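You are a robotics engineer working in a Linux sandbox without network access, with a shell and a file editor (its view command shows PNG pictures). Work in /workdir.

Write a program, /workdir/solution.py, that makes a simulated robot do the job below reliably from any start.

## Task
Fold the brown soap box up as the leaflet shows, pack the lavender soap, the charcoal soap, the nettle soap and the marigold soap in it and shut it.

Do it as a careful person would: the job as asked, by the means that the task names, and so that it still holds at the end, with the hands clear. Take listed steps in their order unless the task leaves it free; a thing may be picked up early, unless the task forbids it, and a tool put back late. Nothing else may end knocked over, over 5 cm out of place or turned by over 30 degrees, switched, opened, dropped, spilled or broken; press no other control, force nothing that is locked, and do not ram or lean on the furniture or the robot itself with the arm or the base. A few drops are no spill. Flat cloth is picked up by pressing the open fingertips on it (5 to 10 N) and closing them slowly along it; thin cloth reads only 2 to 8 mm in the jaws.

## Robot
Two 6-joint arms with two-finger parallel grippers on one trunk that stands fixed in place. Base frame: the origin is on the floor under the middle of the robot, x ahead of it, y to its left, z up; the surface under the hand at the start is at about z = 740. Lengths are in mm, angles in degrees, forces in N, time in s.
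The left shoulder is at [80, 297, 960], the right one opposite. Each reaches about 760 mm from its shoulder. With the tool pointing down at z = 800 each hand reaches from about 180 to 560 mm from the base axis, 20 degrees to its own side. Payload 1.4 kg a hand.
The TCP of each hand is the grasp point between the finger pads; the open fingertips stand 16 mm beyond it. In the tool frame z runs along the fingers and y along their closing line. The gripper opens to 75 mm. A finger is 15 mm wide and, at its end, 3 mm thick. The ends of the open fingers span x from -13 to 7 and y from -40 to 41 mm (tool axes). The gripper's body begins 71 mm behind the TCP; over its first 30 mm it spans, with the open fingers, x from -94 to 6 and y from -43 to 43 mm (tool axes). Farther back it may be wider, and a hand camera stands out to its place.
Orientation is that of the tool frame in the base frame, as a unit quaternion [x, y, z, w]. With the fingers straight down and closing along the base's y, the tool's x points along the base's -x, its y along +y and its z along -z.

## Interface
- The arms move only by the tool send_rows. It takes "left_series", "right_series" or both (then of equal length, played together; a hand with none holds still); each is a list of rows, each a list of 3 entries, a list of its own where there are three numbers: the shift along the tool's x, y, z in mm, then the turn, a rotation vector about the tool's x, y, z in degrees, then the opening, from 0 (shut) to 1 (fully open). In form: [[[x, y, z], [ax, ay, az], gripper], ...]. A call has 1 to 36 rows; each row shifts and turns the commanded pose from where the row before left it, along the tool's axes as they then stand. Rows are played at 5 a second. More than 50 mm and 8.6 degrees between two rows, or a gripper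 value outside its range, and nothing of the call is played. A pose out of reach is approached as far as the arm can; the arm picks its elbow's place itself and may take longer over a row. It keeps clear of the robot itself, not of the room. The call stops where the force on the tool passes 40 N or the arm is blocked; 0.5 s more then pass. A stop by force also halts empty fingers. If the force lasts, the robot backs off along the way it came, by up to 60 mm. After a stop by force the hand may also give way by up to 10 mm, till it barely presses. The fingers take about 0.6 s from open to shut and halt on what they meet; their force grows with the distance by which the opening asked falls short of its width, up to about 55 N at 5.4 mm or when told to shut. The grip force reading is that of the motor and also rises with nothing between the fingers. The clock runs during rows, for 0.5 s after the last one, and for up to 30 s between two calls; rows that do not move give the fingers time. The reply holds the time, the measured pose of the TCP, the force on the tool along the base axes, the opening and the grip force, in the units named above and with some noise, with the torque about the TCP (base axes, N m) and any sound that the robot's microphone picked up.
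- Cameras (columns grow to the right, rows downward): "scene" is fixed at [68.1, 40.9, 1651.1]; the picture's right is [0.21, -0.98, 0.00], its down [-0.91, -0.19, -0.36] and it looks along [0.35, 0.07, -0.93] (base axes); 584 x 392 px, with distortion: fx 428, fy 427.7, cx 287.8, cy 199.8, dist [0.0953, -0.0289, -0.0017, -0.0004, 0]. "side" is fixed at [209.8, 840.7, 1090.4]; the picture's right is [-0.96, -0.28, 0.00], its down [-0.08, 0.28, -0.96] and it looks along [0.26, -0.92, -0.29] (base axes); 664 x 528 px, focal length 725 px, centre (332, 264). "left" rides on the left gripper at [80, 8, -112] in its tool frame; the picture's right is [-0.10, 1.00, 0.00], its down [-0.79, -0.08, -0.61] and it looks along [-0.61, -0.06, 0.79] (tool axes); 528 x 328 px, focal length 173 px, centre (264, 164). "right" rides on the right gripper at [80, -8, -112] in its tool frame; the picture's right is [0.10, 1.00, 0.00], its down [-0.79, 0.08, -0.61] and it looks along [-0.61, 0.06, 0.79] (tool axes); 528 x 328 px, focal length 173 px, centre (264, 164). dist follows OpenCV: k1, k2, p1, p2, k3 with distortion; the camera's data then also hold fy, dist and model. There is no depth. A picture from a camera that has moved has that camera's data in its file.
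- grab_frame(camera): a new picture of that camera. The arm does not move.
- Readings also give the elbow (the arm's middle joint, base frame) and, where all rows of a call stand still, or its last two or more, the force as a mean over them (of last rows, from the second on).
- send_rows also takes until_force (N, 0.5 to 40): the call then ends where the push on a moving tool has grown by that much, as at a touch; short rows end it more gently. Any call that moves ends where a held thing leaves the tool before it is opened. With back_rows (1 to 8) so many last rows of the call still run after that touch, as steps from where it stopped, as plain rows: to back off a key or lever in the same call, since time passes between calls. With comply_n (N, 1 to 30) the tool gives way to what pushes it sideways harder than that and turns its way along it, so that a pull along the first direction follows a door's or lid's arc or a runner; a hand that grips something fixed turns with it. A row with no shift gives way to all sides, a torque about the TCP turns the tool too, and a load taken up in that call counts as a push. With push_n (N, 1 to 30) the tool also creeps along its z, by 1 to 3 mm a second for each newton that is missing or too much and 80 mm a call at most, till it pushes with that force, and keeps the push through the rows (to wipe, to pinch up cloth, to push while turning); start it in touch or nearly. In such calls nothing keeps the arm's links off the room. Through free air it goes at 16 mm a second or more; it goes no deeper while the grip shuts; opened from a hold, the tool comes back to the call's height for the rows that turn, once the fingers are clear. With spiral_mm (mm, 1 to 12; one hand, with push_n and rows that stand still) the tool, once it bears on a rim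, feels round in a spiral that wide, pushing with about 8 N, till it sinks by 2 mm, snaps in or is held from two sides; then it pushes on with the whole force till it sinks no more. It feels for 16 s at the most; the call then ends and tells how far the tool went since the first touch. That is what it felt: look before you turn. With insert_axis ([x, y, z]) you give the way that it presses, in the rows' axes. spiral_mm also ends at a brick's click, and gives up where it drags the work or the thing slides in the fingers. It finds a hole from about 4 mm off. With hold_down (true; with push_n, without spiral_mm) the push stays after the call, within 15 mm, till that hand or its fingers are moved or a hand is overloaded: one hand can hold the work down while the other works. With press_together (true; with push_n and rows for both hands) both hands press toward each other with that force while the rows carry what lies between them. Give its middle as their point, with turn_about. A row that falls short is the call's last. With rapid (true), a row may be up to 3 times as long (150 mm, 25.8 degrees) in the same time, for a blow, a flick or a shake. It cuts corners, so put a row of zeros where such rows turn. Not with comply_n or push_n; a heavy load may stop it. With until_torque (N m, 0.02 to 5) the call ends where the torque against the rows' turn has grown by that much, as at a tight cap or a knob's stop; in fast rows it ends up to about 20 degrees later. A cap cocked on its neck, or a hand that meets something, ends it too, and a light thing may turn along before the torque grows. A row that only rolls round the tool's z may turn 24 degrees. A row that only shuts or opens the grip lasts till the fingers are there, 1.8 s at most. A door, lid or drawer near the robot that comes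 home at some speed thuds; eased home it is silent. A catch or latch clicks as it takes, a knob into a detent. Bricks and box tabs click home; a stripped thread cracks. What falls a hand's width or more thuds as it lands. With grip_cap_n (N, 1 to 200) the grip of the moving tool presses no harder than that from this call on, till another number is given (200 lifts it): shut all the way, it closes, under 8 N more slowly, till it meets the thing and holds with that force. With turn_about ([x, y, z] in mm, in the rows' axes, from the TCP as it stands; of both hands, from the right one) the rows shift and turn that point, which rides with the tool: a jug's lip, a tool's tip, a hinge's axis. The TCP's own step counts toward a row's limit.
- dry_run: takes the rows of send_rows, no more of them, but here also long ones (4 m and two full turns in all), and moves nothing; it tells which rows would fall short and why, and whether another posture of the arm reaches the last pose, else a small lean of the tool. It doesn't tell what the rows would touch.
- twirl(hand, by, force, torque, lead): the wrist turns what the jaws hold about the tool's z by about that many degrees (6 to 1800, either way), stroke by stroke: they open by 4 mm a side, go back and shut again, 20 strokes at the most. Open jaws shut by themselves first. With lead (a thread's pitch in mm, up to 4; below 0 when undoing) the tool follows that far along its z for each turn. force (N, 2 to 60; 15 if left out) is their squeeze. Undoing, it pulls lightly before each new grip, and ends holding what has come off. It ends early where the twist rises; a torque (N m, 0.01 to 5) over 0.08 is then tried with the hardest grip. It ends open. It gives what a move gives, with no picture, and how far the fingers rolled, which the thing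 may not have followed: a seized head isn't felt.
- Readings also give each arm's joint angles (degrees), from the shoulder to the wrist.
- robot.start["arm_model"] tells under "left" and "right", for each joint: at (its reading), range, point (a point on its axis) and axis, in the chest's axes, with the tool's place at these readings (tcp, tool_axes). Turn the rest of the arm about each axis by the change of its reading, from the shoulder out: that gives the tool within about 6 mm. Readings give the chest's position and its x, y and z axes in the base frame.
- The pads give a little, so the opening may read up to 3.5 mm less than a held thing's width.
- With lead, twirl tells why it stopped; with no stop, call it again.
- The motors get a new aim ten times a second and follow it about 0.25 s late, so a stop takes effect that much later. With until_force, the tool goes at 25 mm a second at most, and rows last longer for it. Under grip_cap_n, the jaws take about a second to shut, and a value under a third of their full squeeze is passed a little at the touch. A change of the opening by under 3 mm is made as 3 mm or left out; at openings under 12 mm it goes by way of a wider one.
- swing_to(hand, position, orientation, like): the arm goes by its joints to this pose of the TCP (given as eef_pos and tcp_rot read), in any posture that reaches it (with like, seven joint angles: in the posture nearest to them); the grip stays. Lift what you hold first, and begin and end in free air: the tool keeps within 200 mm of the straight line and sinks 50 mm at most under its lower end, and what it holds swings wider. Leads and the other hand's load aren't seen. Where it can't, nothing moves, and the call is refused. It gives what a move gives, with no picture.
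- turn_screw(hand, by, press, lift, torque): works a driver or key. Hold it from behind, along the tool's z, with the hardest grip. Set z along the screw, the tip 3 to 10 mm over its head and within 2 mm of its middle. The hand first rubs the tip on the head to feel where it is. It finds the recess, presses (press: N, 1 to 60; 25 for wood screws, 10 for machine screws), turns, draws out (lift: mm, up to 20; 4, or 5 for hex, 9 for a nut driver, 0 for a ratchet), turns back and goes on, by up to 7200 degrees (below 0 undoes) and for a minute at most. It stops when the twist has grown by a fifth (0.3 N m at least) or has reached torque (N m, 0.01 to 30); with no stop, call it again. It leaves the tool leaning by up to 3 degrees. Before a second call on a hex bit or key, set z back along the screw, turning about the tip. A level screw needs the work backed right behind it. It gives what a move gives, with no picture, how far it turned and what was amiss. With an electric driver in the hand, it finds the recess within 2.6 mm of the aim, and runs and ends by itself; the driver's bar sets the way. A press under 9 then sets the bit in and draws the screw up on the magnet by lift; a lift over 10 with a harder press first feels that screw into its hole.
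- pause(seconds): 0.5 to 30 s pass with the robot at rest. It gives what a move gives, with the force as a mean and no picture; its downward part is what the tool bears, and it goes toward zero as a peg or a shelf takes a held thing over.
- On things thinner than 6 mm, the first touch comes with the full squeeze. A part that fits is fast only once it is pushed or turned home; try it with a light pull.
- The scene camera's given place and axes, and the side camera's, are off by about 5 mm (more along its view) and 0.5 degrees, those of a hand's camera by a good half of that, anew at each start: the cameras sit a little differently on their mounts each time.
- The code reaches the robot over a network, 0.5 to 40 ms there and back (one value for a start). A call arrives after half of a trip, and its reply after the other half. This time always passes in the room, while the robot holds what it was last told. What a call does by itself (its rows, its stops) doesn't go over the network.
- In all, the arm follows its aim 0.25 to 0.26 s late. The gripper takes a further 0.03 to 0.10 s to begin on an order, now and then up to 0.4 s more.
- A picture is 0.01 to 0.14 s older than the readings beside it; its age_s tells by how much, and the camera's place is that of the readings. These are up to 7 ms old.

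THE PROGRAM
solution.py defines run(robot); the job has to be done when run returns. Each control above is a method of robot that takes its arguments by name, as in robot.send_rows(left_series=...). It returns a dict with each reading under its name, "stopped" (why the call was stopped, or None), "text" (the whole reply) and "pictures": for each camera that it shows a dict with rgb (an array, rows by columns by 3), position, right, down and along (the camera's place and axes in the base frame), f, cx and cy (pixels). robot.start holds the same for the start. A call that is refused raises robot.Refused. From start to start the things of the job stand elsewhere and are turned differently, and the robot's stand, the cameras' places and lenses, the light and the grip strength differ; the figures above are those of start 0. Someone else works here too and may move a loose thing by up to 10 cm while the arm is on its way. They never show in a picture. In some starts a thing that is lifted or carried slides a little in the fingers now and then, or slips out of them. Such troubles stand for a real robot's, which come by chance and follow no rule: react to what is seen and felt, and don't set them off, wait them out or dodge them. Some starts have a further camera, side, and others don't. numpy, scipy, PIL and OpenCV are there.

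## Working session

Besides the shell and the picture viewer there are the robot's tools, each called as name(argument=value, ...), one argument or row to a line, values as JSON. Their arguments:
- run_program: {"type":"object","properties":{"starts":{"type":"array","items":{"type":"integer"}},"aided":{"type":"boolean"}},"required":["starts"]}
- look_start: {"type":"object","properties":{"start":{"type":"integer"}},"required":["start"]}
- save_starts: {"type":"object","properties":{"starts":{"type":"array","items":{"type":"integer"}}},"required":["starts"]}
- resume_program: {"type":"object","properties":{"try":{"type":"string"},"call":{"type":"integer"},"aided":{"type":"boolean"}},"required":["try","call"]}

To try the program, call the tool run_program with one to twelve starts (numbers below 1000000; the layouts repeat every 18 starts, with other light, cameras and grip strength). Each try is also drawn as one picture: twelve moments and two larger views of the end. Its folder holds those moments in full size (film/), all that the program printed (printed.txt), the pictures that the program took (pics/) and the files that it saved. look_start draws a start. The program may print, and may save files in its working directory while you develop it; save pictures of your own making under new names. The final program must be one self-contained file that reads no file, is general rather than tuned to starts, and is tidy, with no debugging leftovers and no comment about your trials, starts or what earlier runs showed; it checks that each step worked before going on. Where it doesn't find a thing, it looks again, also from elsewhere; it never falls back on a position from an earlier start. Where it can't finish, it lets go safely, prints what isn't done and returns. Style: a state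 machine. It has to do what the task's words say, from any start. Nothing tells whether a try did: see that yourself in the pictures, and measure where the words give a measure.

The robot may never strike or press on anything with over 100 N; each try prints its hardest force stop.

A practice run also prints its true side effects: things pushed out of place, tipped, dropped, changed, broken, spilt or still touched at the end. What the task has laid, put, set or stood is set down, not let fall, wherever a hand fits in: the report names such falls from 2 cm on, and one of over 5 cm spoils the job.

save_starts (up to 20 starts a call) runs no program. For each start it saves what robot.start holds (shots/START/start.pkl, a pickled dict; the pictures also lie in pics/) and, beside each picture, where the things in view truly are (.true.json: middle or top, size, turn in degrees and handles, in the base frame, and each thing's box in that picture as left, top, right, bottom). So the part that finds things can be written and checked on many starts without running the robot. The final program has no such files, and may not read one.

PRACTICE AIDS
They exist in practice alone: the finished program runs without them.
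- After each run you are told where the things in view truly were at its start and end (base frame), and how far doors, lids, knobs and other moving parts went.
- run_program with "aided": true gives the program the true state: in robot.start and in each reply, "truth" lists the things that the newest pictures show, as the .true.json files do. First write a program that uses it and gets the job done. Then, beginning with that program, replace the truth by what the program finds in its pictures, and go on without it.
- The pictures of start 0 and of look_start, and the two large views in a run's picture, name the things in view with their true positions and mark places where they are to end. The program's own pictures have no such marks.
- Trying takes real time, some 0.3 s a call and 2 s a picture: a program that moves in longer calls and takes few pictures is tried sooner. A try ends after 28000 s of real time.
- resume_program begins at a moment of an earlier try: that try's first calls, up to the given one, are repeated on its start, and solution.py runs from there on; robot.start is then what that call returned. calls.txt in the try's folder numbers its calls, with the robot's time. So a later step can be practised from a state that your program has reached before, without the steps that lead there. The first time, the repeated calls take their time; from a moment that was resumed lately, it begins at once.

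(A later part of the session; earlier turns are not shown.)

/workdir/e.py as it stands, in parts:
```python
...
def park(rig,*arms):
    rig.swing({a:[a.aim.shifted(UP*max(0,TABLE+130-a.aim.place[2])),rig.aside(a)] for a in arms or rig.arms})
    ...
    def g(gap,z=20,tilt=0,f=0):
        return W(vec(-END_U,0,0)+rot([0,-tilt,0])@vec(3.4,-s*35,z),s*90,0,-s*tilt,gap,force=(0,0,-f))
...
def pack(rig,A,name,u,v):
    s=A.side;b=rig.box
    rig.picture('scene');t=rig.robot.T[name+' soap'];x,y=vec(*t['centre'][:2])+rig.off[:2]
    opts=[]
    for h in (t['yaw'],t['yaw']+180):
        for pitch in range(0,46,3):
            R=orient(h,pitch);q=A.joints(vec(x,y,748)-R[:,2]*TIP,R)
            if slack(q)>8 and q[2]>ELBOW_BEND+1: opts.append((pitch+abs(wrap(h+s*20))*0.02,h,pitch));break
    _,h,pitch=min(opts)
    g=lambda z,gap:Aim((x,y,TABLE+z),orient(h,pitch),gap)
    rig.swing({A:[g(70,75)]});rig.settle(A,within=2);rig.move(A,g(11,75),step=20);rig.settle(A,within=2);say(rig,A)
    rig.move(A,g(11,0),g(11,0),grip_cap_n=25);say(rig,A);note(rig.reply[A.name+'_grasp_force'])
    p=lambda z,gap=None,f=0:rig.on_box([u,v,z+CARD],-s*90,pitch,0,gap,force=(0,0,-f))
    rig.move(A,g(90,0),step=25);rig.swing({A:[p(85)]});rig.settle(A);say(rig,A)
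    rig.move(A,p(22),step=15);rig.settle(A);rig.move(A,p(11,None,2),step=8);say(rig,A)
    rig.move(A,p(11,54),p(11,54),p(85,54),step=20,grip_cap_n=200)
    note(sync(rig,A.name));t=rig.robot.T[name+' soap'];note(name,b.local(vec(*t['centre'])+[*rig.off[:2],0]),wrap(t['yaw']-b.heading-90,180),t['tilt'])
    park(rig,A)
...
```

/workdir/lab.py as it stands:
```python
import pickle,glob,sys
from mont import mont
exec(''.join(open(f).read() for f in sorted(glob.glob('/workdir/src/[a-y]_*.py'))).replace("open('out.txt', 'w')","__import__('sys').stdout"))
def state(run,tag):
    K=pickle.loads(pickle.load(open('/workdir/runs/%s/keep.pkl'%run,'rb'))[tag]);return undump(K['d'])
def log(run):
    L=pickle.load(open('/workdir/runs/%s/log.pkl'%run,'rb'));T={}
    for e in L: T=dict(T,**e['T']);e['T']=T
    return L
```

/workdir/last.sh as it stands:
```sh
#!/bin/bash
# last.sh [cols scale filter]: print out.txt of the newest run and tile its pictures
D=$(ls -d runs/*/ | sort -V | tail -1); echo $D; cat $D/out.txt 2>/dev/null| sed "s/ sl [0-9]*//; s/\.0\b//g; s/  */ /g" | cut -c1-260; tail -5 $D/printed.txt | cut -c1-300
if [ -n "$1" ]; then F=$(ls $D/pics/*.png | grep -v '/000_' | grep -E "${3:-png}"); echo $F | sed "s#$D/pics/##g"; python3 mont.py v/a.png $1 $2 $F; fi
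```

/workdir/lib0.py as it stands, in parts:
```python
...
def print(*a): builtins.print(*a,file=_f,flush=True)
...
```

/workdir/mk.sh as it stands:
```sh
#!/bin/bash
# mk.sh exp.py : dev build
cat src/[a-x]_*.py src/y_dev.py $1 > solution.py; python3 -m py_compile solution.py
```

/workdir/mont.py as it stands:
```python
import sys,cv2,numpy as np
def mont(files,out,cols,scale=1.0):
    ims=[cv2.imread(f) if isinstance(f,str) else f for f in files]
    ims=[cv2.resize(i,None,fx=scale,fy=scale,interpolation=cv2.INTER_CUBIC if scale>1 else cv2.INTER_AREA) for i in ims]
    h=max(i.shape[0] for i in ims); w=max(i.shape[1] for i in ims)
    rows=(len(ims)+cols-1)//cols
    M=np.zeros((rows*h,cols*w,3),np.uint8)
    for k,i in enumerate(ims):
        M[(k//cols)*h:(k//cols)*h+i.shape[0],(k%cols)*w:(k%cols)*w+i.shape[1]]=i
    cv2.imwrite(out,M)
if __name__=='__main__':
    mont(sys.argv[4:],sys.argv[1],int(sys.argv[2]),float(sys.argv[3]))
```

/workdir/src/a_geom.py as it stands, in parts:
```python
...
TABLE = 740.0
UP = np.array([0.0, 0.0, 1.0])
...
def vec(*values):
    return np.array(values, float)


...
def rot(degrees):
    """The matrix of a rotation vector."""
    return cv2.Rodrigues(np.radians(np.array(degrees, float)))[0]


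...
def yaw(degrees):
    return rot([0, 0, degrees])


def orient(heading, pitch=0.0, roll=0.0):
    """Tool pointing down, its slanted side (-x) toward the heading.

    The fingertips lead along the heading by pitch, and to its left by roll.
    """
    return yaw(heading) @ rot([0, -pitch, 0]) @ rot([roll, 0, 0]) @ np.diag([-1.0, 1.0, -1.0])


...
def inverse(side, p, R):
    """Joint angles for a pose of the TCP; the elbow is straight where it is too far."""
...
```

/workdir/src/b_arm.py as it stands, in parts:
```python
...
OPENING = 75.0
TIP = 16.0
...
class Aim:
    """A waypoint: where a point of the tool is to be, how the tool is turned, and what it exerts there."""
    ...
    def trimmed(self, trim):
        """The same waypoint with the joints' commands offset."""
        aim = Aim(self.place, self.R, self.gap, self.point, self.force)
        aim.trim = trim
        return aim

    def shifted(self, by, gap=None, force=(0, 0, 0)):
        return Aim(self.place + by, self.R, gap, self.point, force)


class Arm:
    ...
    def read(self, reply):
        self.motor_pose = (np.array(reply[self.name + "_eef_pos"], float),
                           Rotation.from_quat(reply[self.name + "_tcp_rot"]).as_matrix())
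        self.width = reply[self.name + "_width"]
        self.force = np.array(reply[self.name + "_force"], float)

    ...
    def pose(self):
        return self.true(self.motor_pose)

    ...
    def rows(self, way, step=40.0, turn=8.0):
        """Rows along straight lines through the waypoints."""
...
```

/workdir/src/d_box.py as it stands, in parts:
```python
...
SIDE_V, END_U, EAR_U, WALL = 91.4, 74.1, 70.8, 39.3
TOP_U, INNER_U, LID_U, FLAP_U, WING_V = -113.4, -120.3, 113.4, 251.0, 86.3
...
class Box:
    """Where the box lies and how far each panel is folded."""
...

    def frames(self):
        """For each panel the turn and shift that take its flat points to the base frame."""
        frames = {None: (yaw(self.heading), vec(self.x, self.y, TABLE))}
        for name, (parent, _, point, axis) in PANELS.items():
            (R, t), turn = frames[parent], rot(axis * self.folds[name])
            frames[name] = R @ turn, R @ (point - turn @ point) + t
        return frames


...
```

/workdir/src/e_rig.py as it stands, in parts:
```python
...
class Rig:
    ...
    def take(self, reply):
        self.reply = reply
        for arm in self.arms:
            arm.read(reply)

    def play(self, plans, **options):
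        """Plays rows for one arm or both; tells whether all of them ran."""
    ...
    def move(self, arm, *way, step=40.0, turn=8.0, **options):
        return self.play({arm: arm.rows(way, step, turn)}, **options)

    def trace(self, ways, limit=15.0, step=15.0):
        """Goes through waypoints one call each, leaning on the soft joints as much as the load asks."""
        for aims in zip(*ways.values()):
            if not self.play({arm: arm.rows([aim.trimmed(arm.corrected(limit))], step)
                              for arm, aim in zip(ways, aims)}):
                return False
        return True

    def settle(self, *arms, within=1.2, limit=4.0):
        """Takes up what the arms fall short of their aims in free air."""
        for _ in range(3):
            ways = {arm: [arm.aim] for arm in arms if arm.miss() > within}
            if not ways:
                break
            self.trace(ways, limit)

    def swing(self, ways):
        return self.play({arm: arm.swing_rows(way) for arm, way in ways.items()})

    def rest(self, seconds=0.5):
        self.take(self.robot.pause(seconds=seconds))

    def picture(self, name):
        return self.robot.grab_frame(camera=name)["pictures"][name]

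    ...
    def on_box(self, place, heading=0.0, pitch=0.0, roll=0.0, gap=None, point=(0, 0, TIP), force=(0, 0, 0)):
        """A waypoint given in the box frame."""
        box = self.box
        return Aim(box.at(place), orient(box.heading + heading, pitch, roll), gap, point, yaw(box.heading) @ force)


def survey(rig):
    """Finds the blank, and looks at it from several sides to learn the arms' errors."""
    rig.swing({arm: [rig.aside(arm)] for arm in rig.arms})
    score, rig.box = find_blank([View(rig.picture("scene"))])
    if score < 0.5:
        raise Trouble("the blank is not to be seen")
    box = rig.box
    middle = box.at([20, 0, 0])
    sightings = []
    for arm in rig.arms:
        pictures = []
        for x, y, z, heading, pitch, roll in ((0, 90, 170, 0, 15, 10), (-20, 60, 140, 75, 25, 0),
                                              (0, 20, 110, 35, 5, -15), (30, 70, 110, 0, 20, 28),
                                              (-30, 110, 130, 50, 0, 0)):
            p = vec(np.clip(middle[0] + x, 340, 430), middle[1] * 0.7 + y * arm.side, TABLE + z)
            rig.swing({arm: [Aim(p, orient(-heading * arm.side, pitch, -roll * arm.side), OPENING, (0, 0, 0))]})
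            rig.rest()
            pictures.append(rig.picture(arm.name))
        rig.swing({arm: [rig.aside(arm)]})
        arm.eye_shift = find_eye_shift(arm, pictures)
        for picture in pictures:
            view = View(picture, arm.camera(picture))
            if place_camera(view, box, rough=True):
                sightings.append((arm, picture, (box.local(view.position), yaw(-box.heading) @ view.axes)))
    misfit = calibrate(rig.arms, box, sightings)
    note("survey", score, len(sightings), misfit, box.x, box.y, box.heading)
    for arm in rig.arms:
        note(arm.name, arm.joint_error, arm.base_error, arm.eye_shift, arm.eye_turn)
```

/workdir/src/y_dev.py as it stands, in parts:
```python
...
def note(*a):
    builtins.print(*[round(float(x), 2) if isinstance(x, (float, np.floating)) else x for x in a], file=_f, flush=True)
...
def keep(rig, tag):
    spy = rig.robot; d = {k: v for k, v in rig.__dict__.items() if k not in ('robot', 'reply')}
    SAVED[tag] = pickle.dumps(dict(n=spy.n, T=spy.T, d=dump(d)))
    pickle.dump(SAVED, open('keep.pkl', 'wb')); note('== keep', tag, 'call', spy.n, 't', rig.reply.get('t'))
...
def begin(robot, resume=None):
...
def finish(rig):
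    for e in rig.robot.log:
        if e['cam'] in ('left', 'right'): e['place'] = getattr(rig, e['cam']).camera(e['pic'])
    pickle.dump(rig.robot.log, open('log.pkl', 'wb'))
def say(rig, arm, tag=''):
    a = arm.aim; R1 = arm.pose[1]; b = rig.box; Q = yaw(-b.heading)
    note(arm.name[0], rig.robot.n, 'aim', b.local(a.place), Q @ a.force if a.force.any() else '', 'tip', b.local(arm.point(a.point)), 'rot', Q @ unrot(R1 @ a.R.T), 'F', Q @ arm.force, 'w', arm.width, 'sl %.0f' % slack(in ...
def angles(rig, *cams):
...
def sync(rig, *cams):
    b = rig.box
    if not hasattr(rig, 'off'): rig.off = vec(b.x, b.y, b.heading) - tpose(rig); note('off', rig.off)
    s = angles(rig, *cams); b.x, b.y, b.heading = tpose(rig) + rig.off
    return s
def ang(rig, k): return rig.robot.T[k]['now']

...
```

```bash
cd /workdir
python3 - <<'E'
s=open('src/e_rig.py').read()
s=s.replace('''    def swing(self, ways):''','''    def grip(self, gaps, **options):
        """Opens or shuts the fingers and waits for them."""
        for arm, gap in gaps.items():
            arm.gap = gap
        self.take(self.robot.send_rows(**{arm.name + "_series": [[[0, 0, 0], [0, 0, 0], gap / OPENING]] * 2
                                          for arm, gap in gaps.items()}, **options))

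    def swing(self, ways):''')
s=s.replace('''def survey(rig):''','''    def on_panel(self, name, folds, place, R, gap=None, force=(0, 0, 0)):
        """A waypoint given on a panel as it lies in the flat blank, with the box folded so."""
        turn, shift = self.box.frames(folds)[name]
        return Aim(turn @ place + shift, turn @ R, gap, force=yaw(self.box.heading) @ force)


def survey(rig):''').replace("force)\n\n\n    def on_panel","force)\n\n    def on_panel")
open('src/e_rig.py','w').write(s)
s=open('src/d_box.py').read()
s=s.replace("def frames(self):","def frames(self, folds=None):").replace("""        frames = {None: (yaw(self.heading), vec(self.x, self.y, TABLE))}
""","""        folds = {**self.folds, **(folds or {})}
        frames = {None: (yaw(self.heading), vec(self.x, self.y, TABLE))}
""").replace("rot(axis * self.folds[name])","rot(axis * folds[name])")
open('src/d_box.py','w').write(s)
s=open('x4.py').read()
s=s.replace("rig.swing({A:[g(70,75)]});","rig.swing({A:[g(90,75)]});")
s=s.replace("rig.move(A,g(11,0),g(11,0),grip_cap_n=25)","rig.grip({A:0},grip_cap_n=25)")
s=s.replace("rig.swing({A:[p(85)]})","rig.swing({A:[rig.on_box([-10,s*250,110],-s*60,pitch,0),p(85)]})")
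s=s.replace("rig.move(A,p(11,54),p(11,54),p(85,54),step=20,grip_cap_n=200)","rig.grip({A:56},grip_cap_n=200);rig.move(A,p(85,56),step=20)")
s+='''
def side_grip(s,al): return rot([0,90,0])@orient(-s*90,al)
def wing_aim(rig,A,bk,ld,w,gap=None,out=0,force=(0,0,0),al=55,along=192):
    s=A.side;R=side_grip(s,al)
    return rig.on_panel(A.name+' wing',{'back':bk,'lid':ld,A.name+' wing':w},vec(along,s*95,1.3)-out*R[:,2],R,gap,force)
def scoop(rig,A):
    s=A.side;W=rig.on_box
    def p(el,out=0):
        bk=el-6;a=wing_aim(rig,A,bk,6,0,along=180);R=wing_aim(rig,A,85,0,0).R
        return Aim(a.place-vec(0,-s,0)*out+yaw(rig.box.heading)@vec(-5,0,0),R,75)
    el=ang(rig,'back wall')+6
    rig.swing({A:[p(el,70).shifted(30*UP,75)]});rig.move(A,p(el,60),p(el),step=20);say(rig,A,angles(rig,A.name))
    rig.move(A,p(65),step=15);say(rig,A,angles(rig,A.name))
    a=wing_aim(rig,A,82,6,0,75);rig.move(A,a.shifted(yaw(rig.box.heading)@vec(-30,0,0),75),step=15);say(rig,A,angles(rig,A.name))
    rig.move(A,wing_aim(rig,A,82,6,0,8),step=8);rig.grip({A:0});say(rig,A,angles(rig,A.name,'side'))
    for bk,ld,f in ((65,25,6),(45,45,9),(25,70,7),(8,95,6),(5,115,6),(30,60,0),(55,35,0)):
        rig.move(A,wing_aim(rig,A,bk,ld,0,force=(0,0,-f)),step=15);say(rig,A,angles(rig,A.name))
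    rig.picture('side')
'''
open('x4.py','w').write(s)
E
cat > e9.py <<'E'
def run(robot):
    rig=begin(robot,('050_start9','lid'));L,R=rig.arms;W=rig.on_box;b=rig.box
    pack(rig,R,'marigold',38,-39);pack(rig,L,'lavender',38,39);pack(rig,R,'nettle',-19,-39);pack(rig,L,'charcoal',-19,39)
    rig.rest();keep(rig,'packed')
    scoop(rig,R)
    rig.rest();keep(rig,'scoop')
    finish(rig)
E
cat x1.py x4.py e9.py > e.py; ./mk.sh e.py
```

```text
(no output)
```

resume_program(
  try="050_start9",
  call=382,
  aided=true,
)

```text
start 9: the program ran to its end; ended at 548 s after 113 calls; force stops 0; side effects: soap box lid is still touched; soap box right dust is still touched; picture: runs/051_start9/film.png
truly, at the start (base frame, mm): brown soap box middle [374.0, 34.0, 741.0], turned -86.0 degrees; lavender soap middle [606.0, 240.0, 752.0], turned -57.0 degrees; brown soap box inside top [376.0, 34.0, 743.0], turned -86.0 degrees; charcoal soap middle [328.0, 259.0, 752.0], turned 31.0 degrees; nettle soap middle [359.0, -174.0, 752.0], turned 147.0 degrees; marigold soap middle [561.0, -206.0, 752.0], turned 85.0 degrees; brown soap box right front ear middle [287.0, -84.0, 741.0], turned to 0.0 degrees (shut 90.0, open 0.0); brown soap box right side middle [382.0, -77.0, 741.0], turned to 0.0 degrees (shut 90.0, open 0.0); brown soap box left front ear middle [271.0, 138.0, 741.0], turned to 0.0 degrees (shut 90.0, open 0.0); brown soap box front wall middle [280.0, 27.0, 741.0], turned to -0.0 degrees (shut 90.0, open 0.0); brown soap box wall top middle [258.0, 25.0, 741.0], turned to -0.0 degrees (shut 90.0, open 0.0); brown soap box left side middle [366.0, 145.0, 741.0], turned to 0.0 degrees (shut 90.0, open 0.0); brown soap box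 inner wall middle [235.0, 24.0, 741.0], turned to -0.0 degrees (shut 90.0, open 0.0); brown soap box right back ear middle [475.0, -70.0, 741.0], turned to 0.0 degrees (shut 90.0, open 0.0); brown soap box back wall middle [467.0, 41.0, 741.0], turned to -0.0 degrees (shut 90.0, open 0.0); brown soap box left back ear middle [459.0, 151.0, 741.0], turned to 0.0 degrees (shut 90.0, open 0.0)
truly, at the end (base frame, mm): brown soap box middle [338.0, 21.0, 743.0], turned -92.0 degrees; lavender soap middle [379.0, 59.0, 756.0], turned -89.0 degrees; brown soap box inside top [339.0, 21.0, 745.0], turned -92.0 degrees; charcoal soap middle [323.0, 64.0, 756.0], turned -93.0 degrees; nettle soap middle [317.0, -11.0, 757.0], turned -93.0 degrees; marigold soap middle [380.0, -11.0, 757.0], turned -94.0 degrees; brown soap box right lid wing middle [441.0, -83.0, 837.0], turned to -1.0 degrees (shut 90.0, open 0.0); brown soap box lid middle [445.0, 19.0, 833.0], turned to 58.0 degrees (shut 90.0, open 0.0); brown soap box right back ear middle [405.0, -51.0, 764.0], turned to 91.5 degrees (shut 90.0, open 0.0); brown soap box lid flap middle [445.0, 20.0, 917.0], turned to -0.0 degrees (shut 90.0, open 0.0); brown soap box right side middle [334.0, -70.0, 765.0], turned to 89.9 degrees (shut 90.0, open 0.0); brown soap box back wall middle [428.0, 18.0, 754.0], turned to 31.9 degrees (shut 90.0, open 0.0); brown soap box left back ear middle [412.0, 88.0, 761.0], turned to 88.7 degrees (shut 90.0, open 0.0); brown soap box left lid wing middle [449.0, 120.0, 834.0], turned to 0.1 degrees (shut 90.0, open 0.0); brown soap box wall top middle [267.0, 25.0, 782.0], turned to 85.9 degrees (shut 90.0, open 0.0); brown soap box inner wall middle [270.0, 24.0, 764.0], turned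 to 93.0 degrees (shut 90.0, open 0.0)
truly, parts that move: brown soap box right front ear turns from 90 (shut) to 0 (open) degrees: 0 at the start, 0 to 0 on the way, 0 at the end; brown soap box right side turns from 90 (shut) to 0 (open) degrees: 0 at the start, 0 to 89.9 on the way, 89.9 at the end; brown soap box left front ear turns from 90 (shut) to 0 (open) degrees: 0 at the start, 0 to 0 on the way, 0 at the end; brown soap box front wall turns from 90 (shut) to 0 (open) degrees: -0 at the start, -0 to 90.6 on the way, 89.2 at the end; brown soap box wall top turns from 90 (shut) to 0 (open) degrees: -0 at the start, -0 to 87.9 on the way, 85.9 at the end; brown soap box left side turns from 90 (shut) to 0 (open) degrees: 0 at the start, 0 to 90 on the way, 89.9 at the end; brown soap box inner wall turns from 90 (shut) to 0 (open) degrees: -0 at the start, -0 to 93 on the way, 93 at the end; brown soap box right back ear turns from 90 (shut) to 0 (open) degrees: 0 at the start, 0 to 91.7 on the way, 91.5 at the end
```

```bash
cd /workdir; ./last.sh
```

```text
runs/051_start9/
r 390 aim [ 216.7 -227.2 11. ] tip [ 216.4 -225.6 10.4] rot [ 0.3 0.2 -0.1] F [-0.6 -0.4 -1.4] w 75 
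r 391 aim [ 216.7 -227.2 11. ] tip [ 217.9 -226.9 13.6] rot [-0.2 -0.3 0.2] F [ 0.7 0.2 -0.2] w 45.2 
23.1
r 396 aim [ 38. -39. 87.6] tip [ 38.2 -39. 87.3] rot [-0.3 -0.1 -0.1] F [3.6 2.8 0.2] w 45 
r 401 aim [ 38. -39. 13.6] [ 0. 0. -2.] tip [ 39.9 -35. 21.3] rot [ 0.6 -0.2 0.2] F [-2. -2.5 3.4] w 45 
[BW=38 FW=89 IW=93 LBE=91 LS=90 L=6 RBE=92 RLW=2 RS=90 WT=86 box=343,17,741/1/0]
marigold [ 38.6 -29.6 15. ] 0.17 0
l 412 aim [266.2 219.2 11. ] tip [267.5 220.2 11.3] rot [ 0. -0.2 -0.1] F [ 6.5 -0.2 -0.7] w 74.8 
l 413 aim [266.2 219.2 11. ] tip [266.1 220. 8.7] rot [0.2 0. 0.2] F [-1.1 -0.3 0.3] w 45.2 
23.9
l 418 aim [38. 39. 87.6] tip [37.7 39.4 85.1] rot [0.5 0.2 0.3] F [ 1.6 -1. -1. ] w 45.2 
l 422 aim [38. 39. 13.6] [ 0. 0. -2.] tip [35.7 42.6 13.7] rot [0.6 0.5 0.3] F [ 0.8 -0.1 4. ] w 45.2 
[BW=37 LBE=85 L=5 box=347,20,741/-2/0]
lavender [31.5 40.2 15. ] 4.17 0
r 433 aim [ 19.3 -193.4 11. ] tip [ 19. -193.7 12.3] rot [-0.1 0.2 -0.1] F [-1.3 -0.7 -1.7] w 75 
r 434 aim [ 19.3 -193.4 11. ] tip [ 19.6 -195. 12.2] rot [-0.5 0.1 -0.1] F [-0.4 0.4 0.1] w 45 
23.7
r 438 aim [-19. -39. 87.6] tip [-18.3 -39.8 88. ] rot [-0. 0.2 -0.2] F [ 0.4 -0.6 -0.8] w 45 
r 442 aim [-19. -39. 13.6] [ 0. 0. -2.] tip [-17.3 -33.3 14.7] rot [ 0.9 -0.4 0.2] F [-3.3 -5. -0.4] w 45 
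[]
nettle [-15.7 -34.6 15. ] 0.17 0
l 452 aim [-28. 238.1 11. ] tip [-26.2 237.4 11.3] rot [-0.1 -0.2 0.1] F [0.5 0.3 1.8] w 75 
l 453 aim [-28. 238.1 11. ] tip [-26.6 237.5 9.6] rot [0. 0.1 0.1] F [ 0.1 0.9 -0.1] w 45.2 
23.4
l 458 aim [-19. 39. 87.6] tip [-18.4 37.2 87.8] rot [-0.1 -0.3 -0.2] F [ 0.7 -0.5 -1.1] w 45.2 
l 463 aim [-19. 39. 13.6] [ 0. 0. -2.] tip [-15.9 38.8 29.9] rot [ 0.1 -0.6 0.2] F [-1.4 -2.5 9.8] w 45.2 
[]
charcoal [-15.5 40.4 15. ] 0.17 0
== keep packed call 468 t 528.8
r 471 aim [149. -95. 70.7] tip [156.2 -89.4 73.2] rot [ 1.3 -1.5 0.1] F [ 0.7 -1.1 0.2] w 75 [BW=38 RLW=1 box=346,21,741/-1/0]
r 473 aim [117.5 -95. 95.3] tip [125.3 -88.5 98.5] rot [ 1.3 -1.5 0.1] F [ 5.5 0.1 -0.7] w 75 [BW=51 LBE=86 L=7]
r 475 aim [ 52.3 -95. 118.8] tip [ 57.8 -88.1 120.5] rot [ 1.3 -1. 0.2] F [ 7.3 0.7 -1.9] w 75 [BW=74 LBE=88 L=11 box=345,21,741/-1/0]
r 479 aim [ 82.3 -95. 118.8] tip [ 81.2 -87.2 123.5] rot [1.5 0.5 0.1] F [0.5 0.2 1.6] w 2.5 [BW=68 LBE=89 L=19 RLW=-3 box=339,27,742/-5/0]
r 481 aim [ 90.7 -95. 115.5] [ 0. 0. -6.] tip [ 83.4 -88. 120.4] rot [0.9 2.2 0.1] F [ 0.7 -0.8 7.7] w 2.5 [BW=64 L=23 box=339,27,741/-5/0]
r 483 aim [101.9 -95. 107.7] [ 0. 0. -9.] tip [ 97.9 -89.3 105.7] rot [ 0.6 1.5 -0.1] F [-0.5 0.4 7.3] w 2.5 [BW=32 L=56]
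r 485 aim [102.9 -95. 96.2] [ 0. 0. -7.] tip [ 97.4 -89. 92.1] rot [1. 2.7 0.2] F [ 5.6 -0.1 4.2] w 2.5 [BW=8 L=83 box=339,27,742/-5/0]
r 487 aim [ 95.3 -95. 83.4] [ 0. 0. -6.] tip [ 87.2 -88.7 85. ] rot [1.6 3.3 0.1] F [ 1.9 -1.3 8.4] w 2.5 [BW=-0 L=99 box=339,27,743/-5/1]
r 489 aim [ 74. -95. 72.8] [ 0. 0. -6.] tip [ 67.3 -83.8 76.2] rot [2.5 1.6 2.1] F [-1.4 -1.4 7.8] w 2.5 [BW=0 L=118 RLW=0 box=340,23,741/-1/0]
r 491 aim [108.1 -95. 99.5] tip [105.5 -83. 104.7] rot [ 2.4 -0.2 1.1] F [-4.4 -0.1 -0.2] w 2.5 [BW=25 L=65 box=340,24,742/-1/0]
r 493 aim [ 96.6 -95. 112.1] tip [ 97.4 -85.8 112.6] rot [ 1.8 -0.3 0.6] F [6. 1. 1.1] w 2.5 [BW=32 L=58 RLW=-1 box=338,21,743/-2/1]
== keep scoop call 495 t 547.9
```

```bash
cd /workdir
python3 - <<'E'
from lab import *
def pose(c,name,folds,place,s,al):
    b=Box(*c);b.folds.update(folds);Q,t=b.frames()[name]
    R=Q@rot([0,90,0])@orient(-s*90,al);p=Q@vec(*place)+t
    q=inverse(s,p-R[:,2]*TIP,R)
    return q
for cy in (0,):
 for al in (55,70,80,90,100):
  print(al)
  for f in (0,40,80,100,120,140):
    print('  ',f,pose((345,cy,0),'flap',{'back':35,'lid':48,'flap':f},(263,45,1.3),1,al).round())
E
```

```text
55
   0 [ 17.  37.  78.  48.  37. -61.]
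   40 [ 22.  14. 124.  -9.  50. -66.]
   80 [ 27.  26. 148. -73.  61. -81.]
   100 [  27.   46.  147. -105.   62.  -92.]
   120 [  26.   65.  136. -126.   60. -101.]
   140 [  24.   79.  120. -137.   55. -110.]
70
   0 [ 13.  34.  93.  26.  22. -54.]
   40 [ 16.  20. 126. -23.  32. -64.]
   80 [ 18.  32. 143. -75.  38. -81.]
   100 [  19.   46.  142. -100.   39.  -92.]
   120 [  18.   60.  134. -117.   37. -102.]
   140 [  17.   72.  122. -128.   34. -111.]
80
   0 [ 11.  33. 104.  -3.  14. -37.]
   40 [ 13.  27. 126. -38.  20. -57.]
   80 [ 14.  36. 138. -77.  24. -80.]
   100 [ 15.  46. 137. -94.  24. -92.]
   120 [  14.   57.  131. -108.   24. -104.]
   140 [  14.   66.  123. -117.   22. -115.]
90
   0 [ 10.  42. 115. -67.  10.   7.]
   40 [ 11.  39. 125. -74.  11. -33.]
   80 [ 12.  43. 130. -83.  12. -73.]
   100 [ 12.  47. 130. -87.  12. -93.]
   120 [  12.   52.  128.  -89.   12. -113.]
   140 [  11.   56.  124.  -90.   11. -133.]
100
   0 [   9.   59.  107. -120.   14.   50.]
   40 [  10.   63.  104. -141.    9.   30.]
   80 [  10.   68.   98. -158.    3.    9.]
   100 [ 10.  45. 103.  30.   1. 179.]
   120 [ 10.  45. 106.  19.   4. 168.]
   140 [ 10.  45. 108.   7.   7. 158.]
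```

```bash
cd /workdir; python3 - <<'E'
s=open('x4.py').read()
s=s[:s.index('def scoop')]
s+='''
def hold_front(rig,H):
    g=lambda gap,z=20,f=0:rig.on_box([-END_U+3.4,H.side*35,z],-H.side*90,0,0,gap,force=(0,0,-f))
    rig.swing({H:[g(36,80)]});rig.move(H,g(36),step=20);rig.settle(H,within=2);rig.grip({H:0});rig.move(H,g(0,20,10))
def let_go(rig,H):
    a=H.aim;rig.move(H,a.shifted(0*UP));rig.grip({H:36});rig.move(H,a.shifted(70*UP),step=20)
def scoop(rig,A):
    s=A.side;W=rig.on_box
    def p(el,out=0):
        bk=el-6;a=wing_aim(rig,A,bk,6,0,along=180);R=wing_aim(rig,A,85,0,0).R
        return Aim(a.place-vec(0,-s,0)*out+yaw(rig.box.heading)@vec(-5,0,0),R,75)
    el=ang(rig,'back wall')+6
    rig.swing({A:[p(el,70).shifted(30*UP,75)]});rig.move(A,p(el,60),p(el,4),p(65,4),step=20)
    a=wing_aim(rig,A,82,6,0,75);rig.move(A,a.shifted(yaw(rig.box.heading)@vec(-30,0,0),75),step=15);rig.settle(A,within=2);say(rig,A,angles(rig,A.name))
    rig.move(A,wing_aim(rig,A,82,6,0,8).trimmed(A.aim.trim),step=8);rig.grip({A:0});say(rig,A,angles(rig,A.name))
    rig.move(A,*[wing_aim(rig,A,bk,ld,0,force=(0,0,-f)) for bk,ld,f in ((65,25,6),(45,45,9),(25,70,7),(8,95,6),(3,115,6),(3,130,5))],step=15);say(rig,A,angles(rig,A.name))
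    rig.move(A,wing_aim(rig,A,15,85,0),wing_aim(rig,A,30,55,0),step=15);rig.grip({A:30});rig.move(A,wing_aim(rig,A,30,55,0,30,50),step=20);note('rest',sync(rig,A.name))
def flap(rig,A):
    s=A.side;R=side_grip(s,60)
    def p(bk,ld,f,gap=None,out=0,force=(0,0,0)):
        return rig.on_panel('flap',{'back':bk,'lid':ld,'flap':f},vec(FLAP_U+11,s*42,1.3)-out*R[:,2],R,gap,force)
    bk,ld=ang(rig,'back wall'),ang(rig,'lid')
    rig.move(A,p(bk,ld,0,40,80),p(bk,ld,0,40),step=20);rig.settle(A,within=2);rig.grip({A:0});say(rig,A,angles(rig,A.name))
    for w in ((25,50,35),(20,40,70),(12,30,105),(8,20,135),(6,14,152)):
        rig.move(A,p(*w),step=20);say(rig,A,angles(rig,A.name))
    rig.picture('side')
    rig.move(A,p(15,30,110),p(30,46,72),step=20);rig.grip({A:24});rig.move(A,p(30,46,72,24,90),step=20);note('rest',sync(rig,A.name,'side'))
def wings(rig):
    bk,ld=ang(rig,'back wall'),ang(rig,'lid');bk2=max(bk,85-ld)
    rig.swing({A:[wing_aim(rig,A,bk,ld,0,50,60).shifted(20*UP,50)] for A in rig.arms})
    both=lambda *ways,step=20:rig.play({A:A.rows([wing_aim(rig,A,*w) for w in ways],step) for A in rig.arms})
    both((bk,ld,0,50,50),(bk,ld,0,50),(bk2,ld,0,50));rig.settle(*rig.arms,within=2);rig.grip({A:0 for A in rig.arms})
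    for A in rig.arms:say(rig,A,angles(rig,A.name))
    for ws in ((20,40),(60,80),(100,)):
        both(*[(45,50,w) for w in ws])
        for A in rig.arms:say(rig,A,angles(rig,A.name))
    rig.picture('side')
    both((45,50,75),(45,50,50));rig.grip({A:24 for A in rig.arms});both((45,50,50,24,60));note('rest',sync(rig,'left','right','side'))
'''
s=s.replace("rig.move(A,p(22),step=15);rig.settle(A);rig.move(A,p(11,None,2),step=8)","rig.move(A,p(44),step=15);rig.settle(A);rig.trace({A:[p(24),p(11,None,2)]},3)")
open('x4.py','w').write(s)
E
cat > e9.py <<'E'
def run(robot):
    rig=begin(robot,('050_start9','lid'));L,R=rig.arms;W=rig.on_box;b=rig.box
    hold_front(rig,L);scoop(rig,R);flap(rig,R);let_go(rig,L);park(rig)
    rig.rest();keep(rig,'flap')
    pack(rig,R,'marigold',34,-44);pack(rig,L,'lavender',34,42);pack(rig,R,'nettle',-23,-44);pack(rig,L,'charcoal',-23,42)
    rig.rest();keep(rig,'packed')
    wings(rig)
    rig.rest();keep(rig,'wings')
    finish(rig)
E
cat x1.py x4.py e9.py > e.py; ./mk.sh e.py
```

```text
(no output)
```

resume_program(
  try="050_start9",
  call=382,
  aided=true,
)

```text
start 9: the program ran to its end; ended at 601 s after 154 calls; force stops 0; side effects: guest marigold was dropped, not set down; picture: runs/052_start9/film.png
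truly, at the start (base frame, mm): brown soap box middle [374.0, 34.0, 741.0], turned -86.0 degrees; lavender soap middle [606.0, 240.0, 752.0], turned -57.0 degrees; brown soap box inside top [376.0, 34.0, 743.0], turned -86.0 degrees; charcoal soap middle [328.0, 259.0, 752.0], turned 31.0 degrees; nettle soap middle [359.0, -174.0, 752.0], turned 147.0 degrees; marigold soap middle [561.0, -206.0, 752.0], turned 85.0 degrees; brown soap box right front ear middle [287.0, -84.0, 741.0], turned to 0.0 degrees (shut 90.0, open 0.0); brown soap box right side middle [382.0, -77.0, 741.0], turned to 0.0 degrees (shut 90.0, open 0.0); brown soap box left front ear middle [271.0, 138.0, 741.0], turned to 0.0 degrees (shut 90.0, open 0.0); brown soap box front wall middle [280.0, 27.0, 741.0], turned to -0.0 degrees (shut 90.0, open 0.0); brown soap box wall top middle [258.0, 25.0, 741.0], turned to -0.0 degrees (shut 90.0, open 0.0); brown soap box left side middle [366.0, 145.0, 741.0], turned to 0.0 degrees (shut 90.0, open 0.0); brown soap box inner wall middle [235.0, 24.0, 741.0], turned to -0.0 degrees (shut 90.0, open 0.0); brown soap box right back ear middle [475.0, -70.0, 741.0], turned to 0.0 degrees (shut 90.0, open 0.0); brown soap box back wall middle [467.0, 41.0, 741.0], turned to -0.0 degrees (shut 90.0, open 0.0); brown soap box left back ear middle [459.0, 151.0, 741.0], turned to 0.0 degrees (shut 90.0, open 0.0)
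truly, at the end (base frame, mm): brown soap box middle [453.0, 25.0, 741.0], turned -99.0 degrees; lavender soap middle [616.0, 343.0, 752.0], turned 35.0 degrees; brown soap box inside top [455.0, 25.0, 743.0], turned -99.0 degrees; charcoal soap middle [427.0, 70.0, 755.0], turned -92.0 degrees; nettle soap middle [361.0, -173.0, 752.0], turned 147.0 degrees; marigold soap middle [400.0, -142.0, 766.0], turned -123.0 degrees; brown soap box right lid wing middle [557.0, -90.0, 827.0], turned to 42.0 degrees (shut 90.0, open 0.0); brown soap box left lid wing middle [585.0, 101.0, 828.0], turned to 54.5 degrees (shut 90.0, open 0.0); brown soap box left side middle [467.0, 116.0, 761.0], turned to 88.5 degrees (shut 90.0, open 0.0); brown soap box right back ear middle [512.0, -54.0, 761.0], turned to 90.8 degrees (shut 90.0, open 0.0); brown soap box right side middle [439.0, -66.0, 761.0], turned to 89.8 degrees (shut 90.0, open 0.0); brown soap box left back ear middle [534.0, 83.0, 761.0], turned to 89.6 degrees (shut 90.0, open 0.0); brown soap box lid middle [581.0, 5.0, 822.0], turned to 53.8 degrees (shut 90.0, open 0.0); brown soap box lid flap middle [603.0, 2.0, 903.0], turned to 0.5 degrees (shut 90.0, open 0.0); brown soap box wall top middle [383.0, 36.0, 781.0], turned to 83.6 degrees (shut 90.0, open 0.0); brown soap box back wall middle [544.0, 11.0, 748.0], turned to 20.8 degrees (shut 90.0, open 0.0)
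truly, parts that move: brown soap box right front ear turns from 90 (shut) to 0 (open) degrees: 0 at the start, 0 to 0 on the way, 0 at the end; brown soap box right side turns from 90 (shut) to 0 (open) degrees: 0 at the start, 0 to 89.9 on the way, 89.8 at the end; brown soap box left front ear turns from 90 (shut) to 0 (open) degrees: 0 at the start, 0 to 89.5 on the way, 89.5 at the end; brown soap box front wall turns from 90 (shut) to 0 (open) degrees: -0 at the start, -0 to 90.4 on the way, 89.3 at the end; brown soap box wall top turns from 90 (shut) to 0 (open) degrees: -0 at the start, -0 to 86 on the way, 83.6 at the end; brown soap box left side turns from 90 (shut) to 0 (open) degrees: 0 at the start, 0 to 89.9 on the way, 88.5 at the end; brown soap box inner wall turns from 90 (shut) to 0 (open) degrees: -0 at the start, -0 to 96 on the way, 95.3 at the end; brown soap box right back ear turns from 90 (shut) to 0 (open) degrees: 0 at the start, 0 to 91.7 on the way, 90.8 at the end
```

```bash
cd /workdir; ./last.sh 3 0.7 side
```

```text
runs/052_start9/
r 393 aim [ 52.3 -95. 118.8] tip [ 52.3 -94.8 120.5] rot [ 0.1 -0.2 0. ] F [-0.6 0.2 -0.7] w 75 [FW=90 IW=95 LBE=90 LS=90 L=11 RBE=92 RLW=2 RS=90 WT=86 box=343,17,742/1/0]
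r 396 aim [ 82.3 -95. 118.8] tip [ 83.5 -95.5 122.8] rot [-0. -1. -0.1] F [-0.2 1.4 0.4] w 2 [L=9 RLW=0]
r 398 aim [ 59.7 -95. 60.8] [ 0. 0. -5.] tip [ 60.7 -92. 61.4] rot [ 1.1 -0.1 0.1] F [-0.2 -3.8 8.4] w 2 [L=133 RLW=2 box=344,19,741/2/0]
rest [L=62 RLW=1]
r 407 aim [184.1 -42. 132. ] tip [183.1 -42.8 128.7] rot [ 9.1 -16.3 0.1] F [-1.9 0.4 0.3] w 0 []
r 409 aim [141.6 -42. 161.2] tip [144.2 -36.7 166.7] rot [ 1.5 -1. 0.3] F [ 7.8 0.8 -1.5] w 0 [L=64]
r 411 aim [172.8 -42. 142.3] tip [176.9 -36.8 151.3] rot [ 1.6 -1.1 0.1] F [ 3.8 0.9 -1.1] w 0 []
r 413 aim [205.6 -42. 107.5] tip [222.7 -35. 152.5] rot [ 3.3 -6.6 -0.4] F [-1.2 -1.6 6.3] w 0 [BW=-0 L=76 LF=1]
r 415 aim [224. -42. 74.6] tip [253.7 -39.4 158.3] rot [ 5. -13.2 -2.7] F [ 1.3 -1.3 9.5] w 0 [L=58 LF=2 box=343,19,741/2/0]
r 417 aim [231.6 -42. 54. ] tip [239.2 -41.5 63.5] rot [ 1.6 -2.2 -1. ] F [-2.3 -2.7 1.9] w 0 [L=15 LF=1 RLW=-0 box=343,19,742/2/0]
 ! 419 None ['right hand out of reach, approached as far as the arm can: row 8 (row 8: the arm would meet the other arm; short by 3 mm and 0 degrees)']
 ! 421 None ['right hand out of reach, approached as far as the arm can: row 1 (row 1: the arm would meet the other arm; short by 18 mm and 1 degrees)']
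rest [L=33 box=343,19,741/2/0]
 ! 424 None ['left hand out of reach, approached as far as the arm can: row 1 (row 1: the arm would meet the other arm; short by 18 mm and 2 degrees)']
 ! 426 None ['left hand out of reach, approached as far as the arm can: row 1 (row 1: the arm would meet the other arm; short by 17 mm and 0 degrees)']
 ! 427 None ['left hand out of reach, approached as far as the arm can: row 1 (row 1: the arm would meet the other arm; short by 34 mm and 0 degrees)']
== keep flap call 428 t 466.1
r 435 aim [ 210.7 -231.9 11. ] tip [ 210.1 -232.3 7.9] rot [-0.1 -0.1 0.2] F [ 4.3 0.7 -0.7] w 74.5 
r 436 aim [ 210.7 -231.9 11. ] tip [ 211.7 -233.5 12. ] rot [-0.4 -0.5 0.3] F [1.7 0.2 0.8] w 45 
23.4
 ! 438 None ['right hand out of reach, approached as far as the arm can: row 23 (row 23: the arm would meet the other arm; short by 33 mm and 5 degrees)']
r 438 aim [ 21.9 -189.2 126.1] tip [ 21.9 -189.2 126.1] rot [0. 0. 0.] F [-1.6 -1.3 0.1] w 45 
 ! 439 None ['right hand out of reach, approached as far as the arm can: row 1 (row 1: the arm would meet the other arm; short by 15 mm and 2 degrees)']
 ! 440 None ['right hand out of reach, approached as far as the arm can: row 1 (row 1: the arm would meet the other arm; short by 14 mm and 2 degrees)']
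r 440 aim [ 21.9 -189.2 126.1] tip [ 21.9 -189.2 126.1] rot [0. 0. 0.] F [-1.6 -1.7 -1.1] w 45 
 ! 442 None ['right hand out of reach, approached as far as the arm can: row 1 (row 1: the arm would meet the other arm; short by 20 mm and 3 degrees)']
[BW=7 FW=89 IW=94 WT=84 box=344,19,741/2/0]
marigold [ 14.9 -191.6 36. ] -15.83 0
 ! 444 stopped in row 1 (left hand): the arm was blocked (hand on something outside); the commanded pose is now the measured one ['stops so far: 1', 'stopped in row 1 (left hand): the arm was blocked (hand on something outside); the commanded pose is now the m
 ! 446 None ['left hand out of reach, approached as far as the arm can: row 1 (row 1: the arm would meet the other arm; short by 30 mm and 5 degrees)', 'stops so far: 1']
 ! 447 None ['stops so far: 1']
 ! 448 None ['stops so far: 1']
 ! 449 None ['stops so far: 1']
 ! 450 None ['stops so far: 1']
l 450 aim [268.9 212.5 11. ] tip [270.5 209.1 15.8] rot [-0.7 -0.5 -0.4] F [-2.5 -1.1 6.1] w 74.8 
 ! 451 None ['stops so far: 1']
l 451 aim [268.9 212.5 11. ] tip [273.8 216. 11. ] rot [ 0.1 -1.6 -0.6] F [-13. -0.4 4.7] w 25.5 
22.9
 ! 452 stopped in row 4 (left hand): the held thing left the tool; the commanded pose is now the measured one ['stops so far: 1', 'stopped in row 4 (left hand): the held thing left the tool; the commanded pose is now the measured one']
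 ! 453 None ['stops so far: 1']
 ! 454 None ['stops so far: 1']
 ! 455 None ['stops so far: 1']
 ! 456 None ['stops so far: 1']
l 456 aim [34. 42. 87.6] tip [33.9 42.2 87.6] rot [0.2 0.2 0.1] F [ 2.3 -0.4 -0.1] w 9.2 
 ! 457 None ['stops so far: 1']
 ! 458 None ['stops so far: 1']
 ! 459 None ['stops so far: 1']
 ! 460 None ['stops so far: 1']
 ! 461 None ['stops so far: 1']
l 461 aim [34. 42. 13.6] [ 0. 0. -2.] tip [38.2 31.8 18.3] rot [-2.1 -1. -0.5] F [ 0.4 -1.2 7.6] w 9.2 
 ! 462 None ['stops so far: 1']
 ! 463 None ['stops so far: 1']
[BW=15 IW=95 LFE=90 LS=88 RBE=91 box=455,13,741/1/0]
lavender [165.8 327.6 12. ] -55.83 0
 ! 465 None ['stops so far: 1']
 ! 467 None ['stops so far: 1']
 ! 468 None ['stops so far: 1']
 ! 469 None ['stops so far: 1']
 ! 470 None ['stops so far: 1']
 ! 471 None ['stops so far: 1']
r 471 aim [ -97.7 -185.6 11. ] tip [ -97.8 -183.2 45.1] rot [1.2 0.6 0.3] F [-1.9 -2.1 30.3] w 75 
 ! 472 None ['stops so far: 1']
r 472 aim [ -97.7 -185.6 11. ] tip [-100.3 -183.9 45.4] rot [1.5 1.2 0. ] F [-1.4 -4.6 29. ] w 0 
46
 ! 473 None ['stops so far: 1']
 ! 474 None ['stops so far: 1']
 ! 475 None ['stops so far: 1']
 ! 476 None ['stops so far: 1']
r 476 aim [-23. -44. 87.6] tip [-23.6 -44.4 87.5] rot [-0.1 0.3 0. ] F [-1.3 -1.2 -0.4] w 0 
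 ! 477 None ['stops so far: 1']
 ! 478 None ['stops so far: 1']
 ! 479 None ['stops so far: 1']
 ! 480 None ['stops so far: 1']
 ! 481 None ['stops so far: 1']
 ! 482 None ['stops so far: 1']
r 482 aim [-23. -44. 13.6] [ 0. 0. -2.] tip [-26.4 -46.5 6.5] rot [-0.2 0.6 0. ] F [2.6 3. 0.5] w 0 
 ! 483 None ['stops so far: 1']
 ! 484 None ['stops so far: 1']
[L=45 box=455,14,741/1/0]
nettle [ -96.7 -184.6 12. ] 56.17 0
 ! 486 None ['stops so far: 1']
 ! 488 None ['stops so far: 1']
 ! 489 None ['stops so far: 1']
 ! 490 None ['stops so far: 1']
 ! 491 None ['stops so far: 1']
 ! 492 None ['stops so far: 1']
 ! 493 None ['stops so far: 1']
 ! 494 None ['stops so far: 1']
l 494 aim [-123.4 246.8 11. ] tip [-125.2 248.2 9.5] rot [0.1 0.4 0.2] F [ 1. -0.4 -0.5] w 74.8 
 ! 495 None ['stops so far: 1']
l 495 aim [-123.4 246.8 11. ] tip [-125.3 248. 11.4] rot [-0.2 0.4 0.1] F [-2.1 -0.3 -0.3] w 45 
23.1
 ! 496 None ['stops so far: 1']
 ! 497 None ['stops so far: 1']
 ! 498 None ['stops so far: 1']
 ! 499 None ['stops so far: 1']
 ! 500 None ['stops so far: 1']
l 500 aim [-23. 42. 87.6] tip [-24.2 42.9 87.3] rot [ 0. 0.1 -0.1] F [10.8 -8.2 -0.9] w 45 
 ! 501 None ['stops so far: 1']
 ! 502 None ['stops so far: 1']
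 ! 503 None ['stops so far: 1']
 ! 504 None ['stops so far: 1']
 ! 505 None ['stops so far: 1']
 ! 506 None ['stops so far: 1']
l 506 aim [-23. 42. 13.6] [ 0. 0. -2.] tip [-23.4 42.1 15.8] rot [0. 0.1 0.1] F [-2.9 3. 2.3] w 45 
 ! 507 None ['stops so far: 1']
 ! 508 None ['stops so far: 1']
[]
charcoal [-24.4 42.4 15. ] 0.17 0
 ! 510 None ['stops so far: 1']
 ! 511 None ['stops so far: 1']
== keep packed call 511 t 579.8
 ! 512 None ['stops so far: 1']
 ! 513 None ['stops so far: 1']
 ! 514 None ['stops so far: 1']
 ! 515 None ['stops so far: 1']
 ! 516 None ['stops so far: 1']
 ! 517 None ['stops so far: 1']
l 518 aim [111.1 95. 104.8] tip [110.1 94.2 107.9] rot [-2.9 -6.8 0.3] F [0.4 0.2 1.4] w 2 [BW=8 LLW=-1 L=83 LF=0 RLW=2 box=456,-3,742/3/0]
r 519 aim [111.1 -95. 104.8] tip [113.7 -95.7 104.6] rot [ 2. -5.6 0.4] F [ 1.9 -0.3 0.1] w 2.2 []
 ! 520 None ['stops so far: 1']
l 521 aim [ 89.5 93. 106.9] tip [103.7 101.2 113.5] rot [-0.9 -2. 2.3] F [5.4 1.1 0.1] w 2 [BW=7 LLW=57 L=87 RLW=19 box=449,48,745/-14/2]
r 522 aim [ 89.5 -93. 106.9] tip [ 76. -81.1 104. ] rot [1.1 0.7 5.6] F [ 3.8 0.2 -0.5] w 4.2 []
 ! 523 None ['stops so far: 1']
l 524 aim [ 86.5 87.8 106.6] tip [ 98.8 99.1 115.4] rot [ 0.3 -3.1 1.2] F [ 3.6 2.4 -0.6] w 2 [BW=8 LLW=97 RLW=64 box=451,61,746/-16/3]
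r 525 aim [ 86.5 -87.8 106.6] tip [ 73.2 -71.9 103.6] rot [0. 1.7 6.3] F [-7. -2.6 2.6] w 7.8 []
 ! 526 None ['stops so far: 1']
l 527 aim [ 86.5 84.8 106.6] tip [ 93.4 87.3 113.2] rot [ 0.2 -2.5 0.5] F [-6.2 5.3 -1. ] w 2 [BW=13 LLW=109 L=83 RLW=88 box=456,37,743/-8/1]
r 528 aim [ 86.5 -84.8 106.6] tip [ 84.2 -84.5 105.4] rot [0.2 1.6 1.9] F [-5.2 -2.8 5. ] w 2 []
 ! 530 None ['stops so far: 1']
 ! 531 None ['stops so far: 1']
 ! 532 None ['stops so far: 1']
rest [BW=21 LLW=54 L=54 RLW=42 box=453,25,741/-9/0]
 ! 536 None ['stops so far: 1']
== keep wings call 536 t 600.9
475_side.png 480_side.png 589_side.png 595_side.png
```

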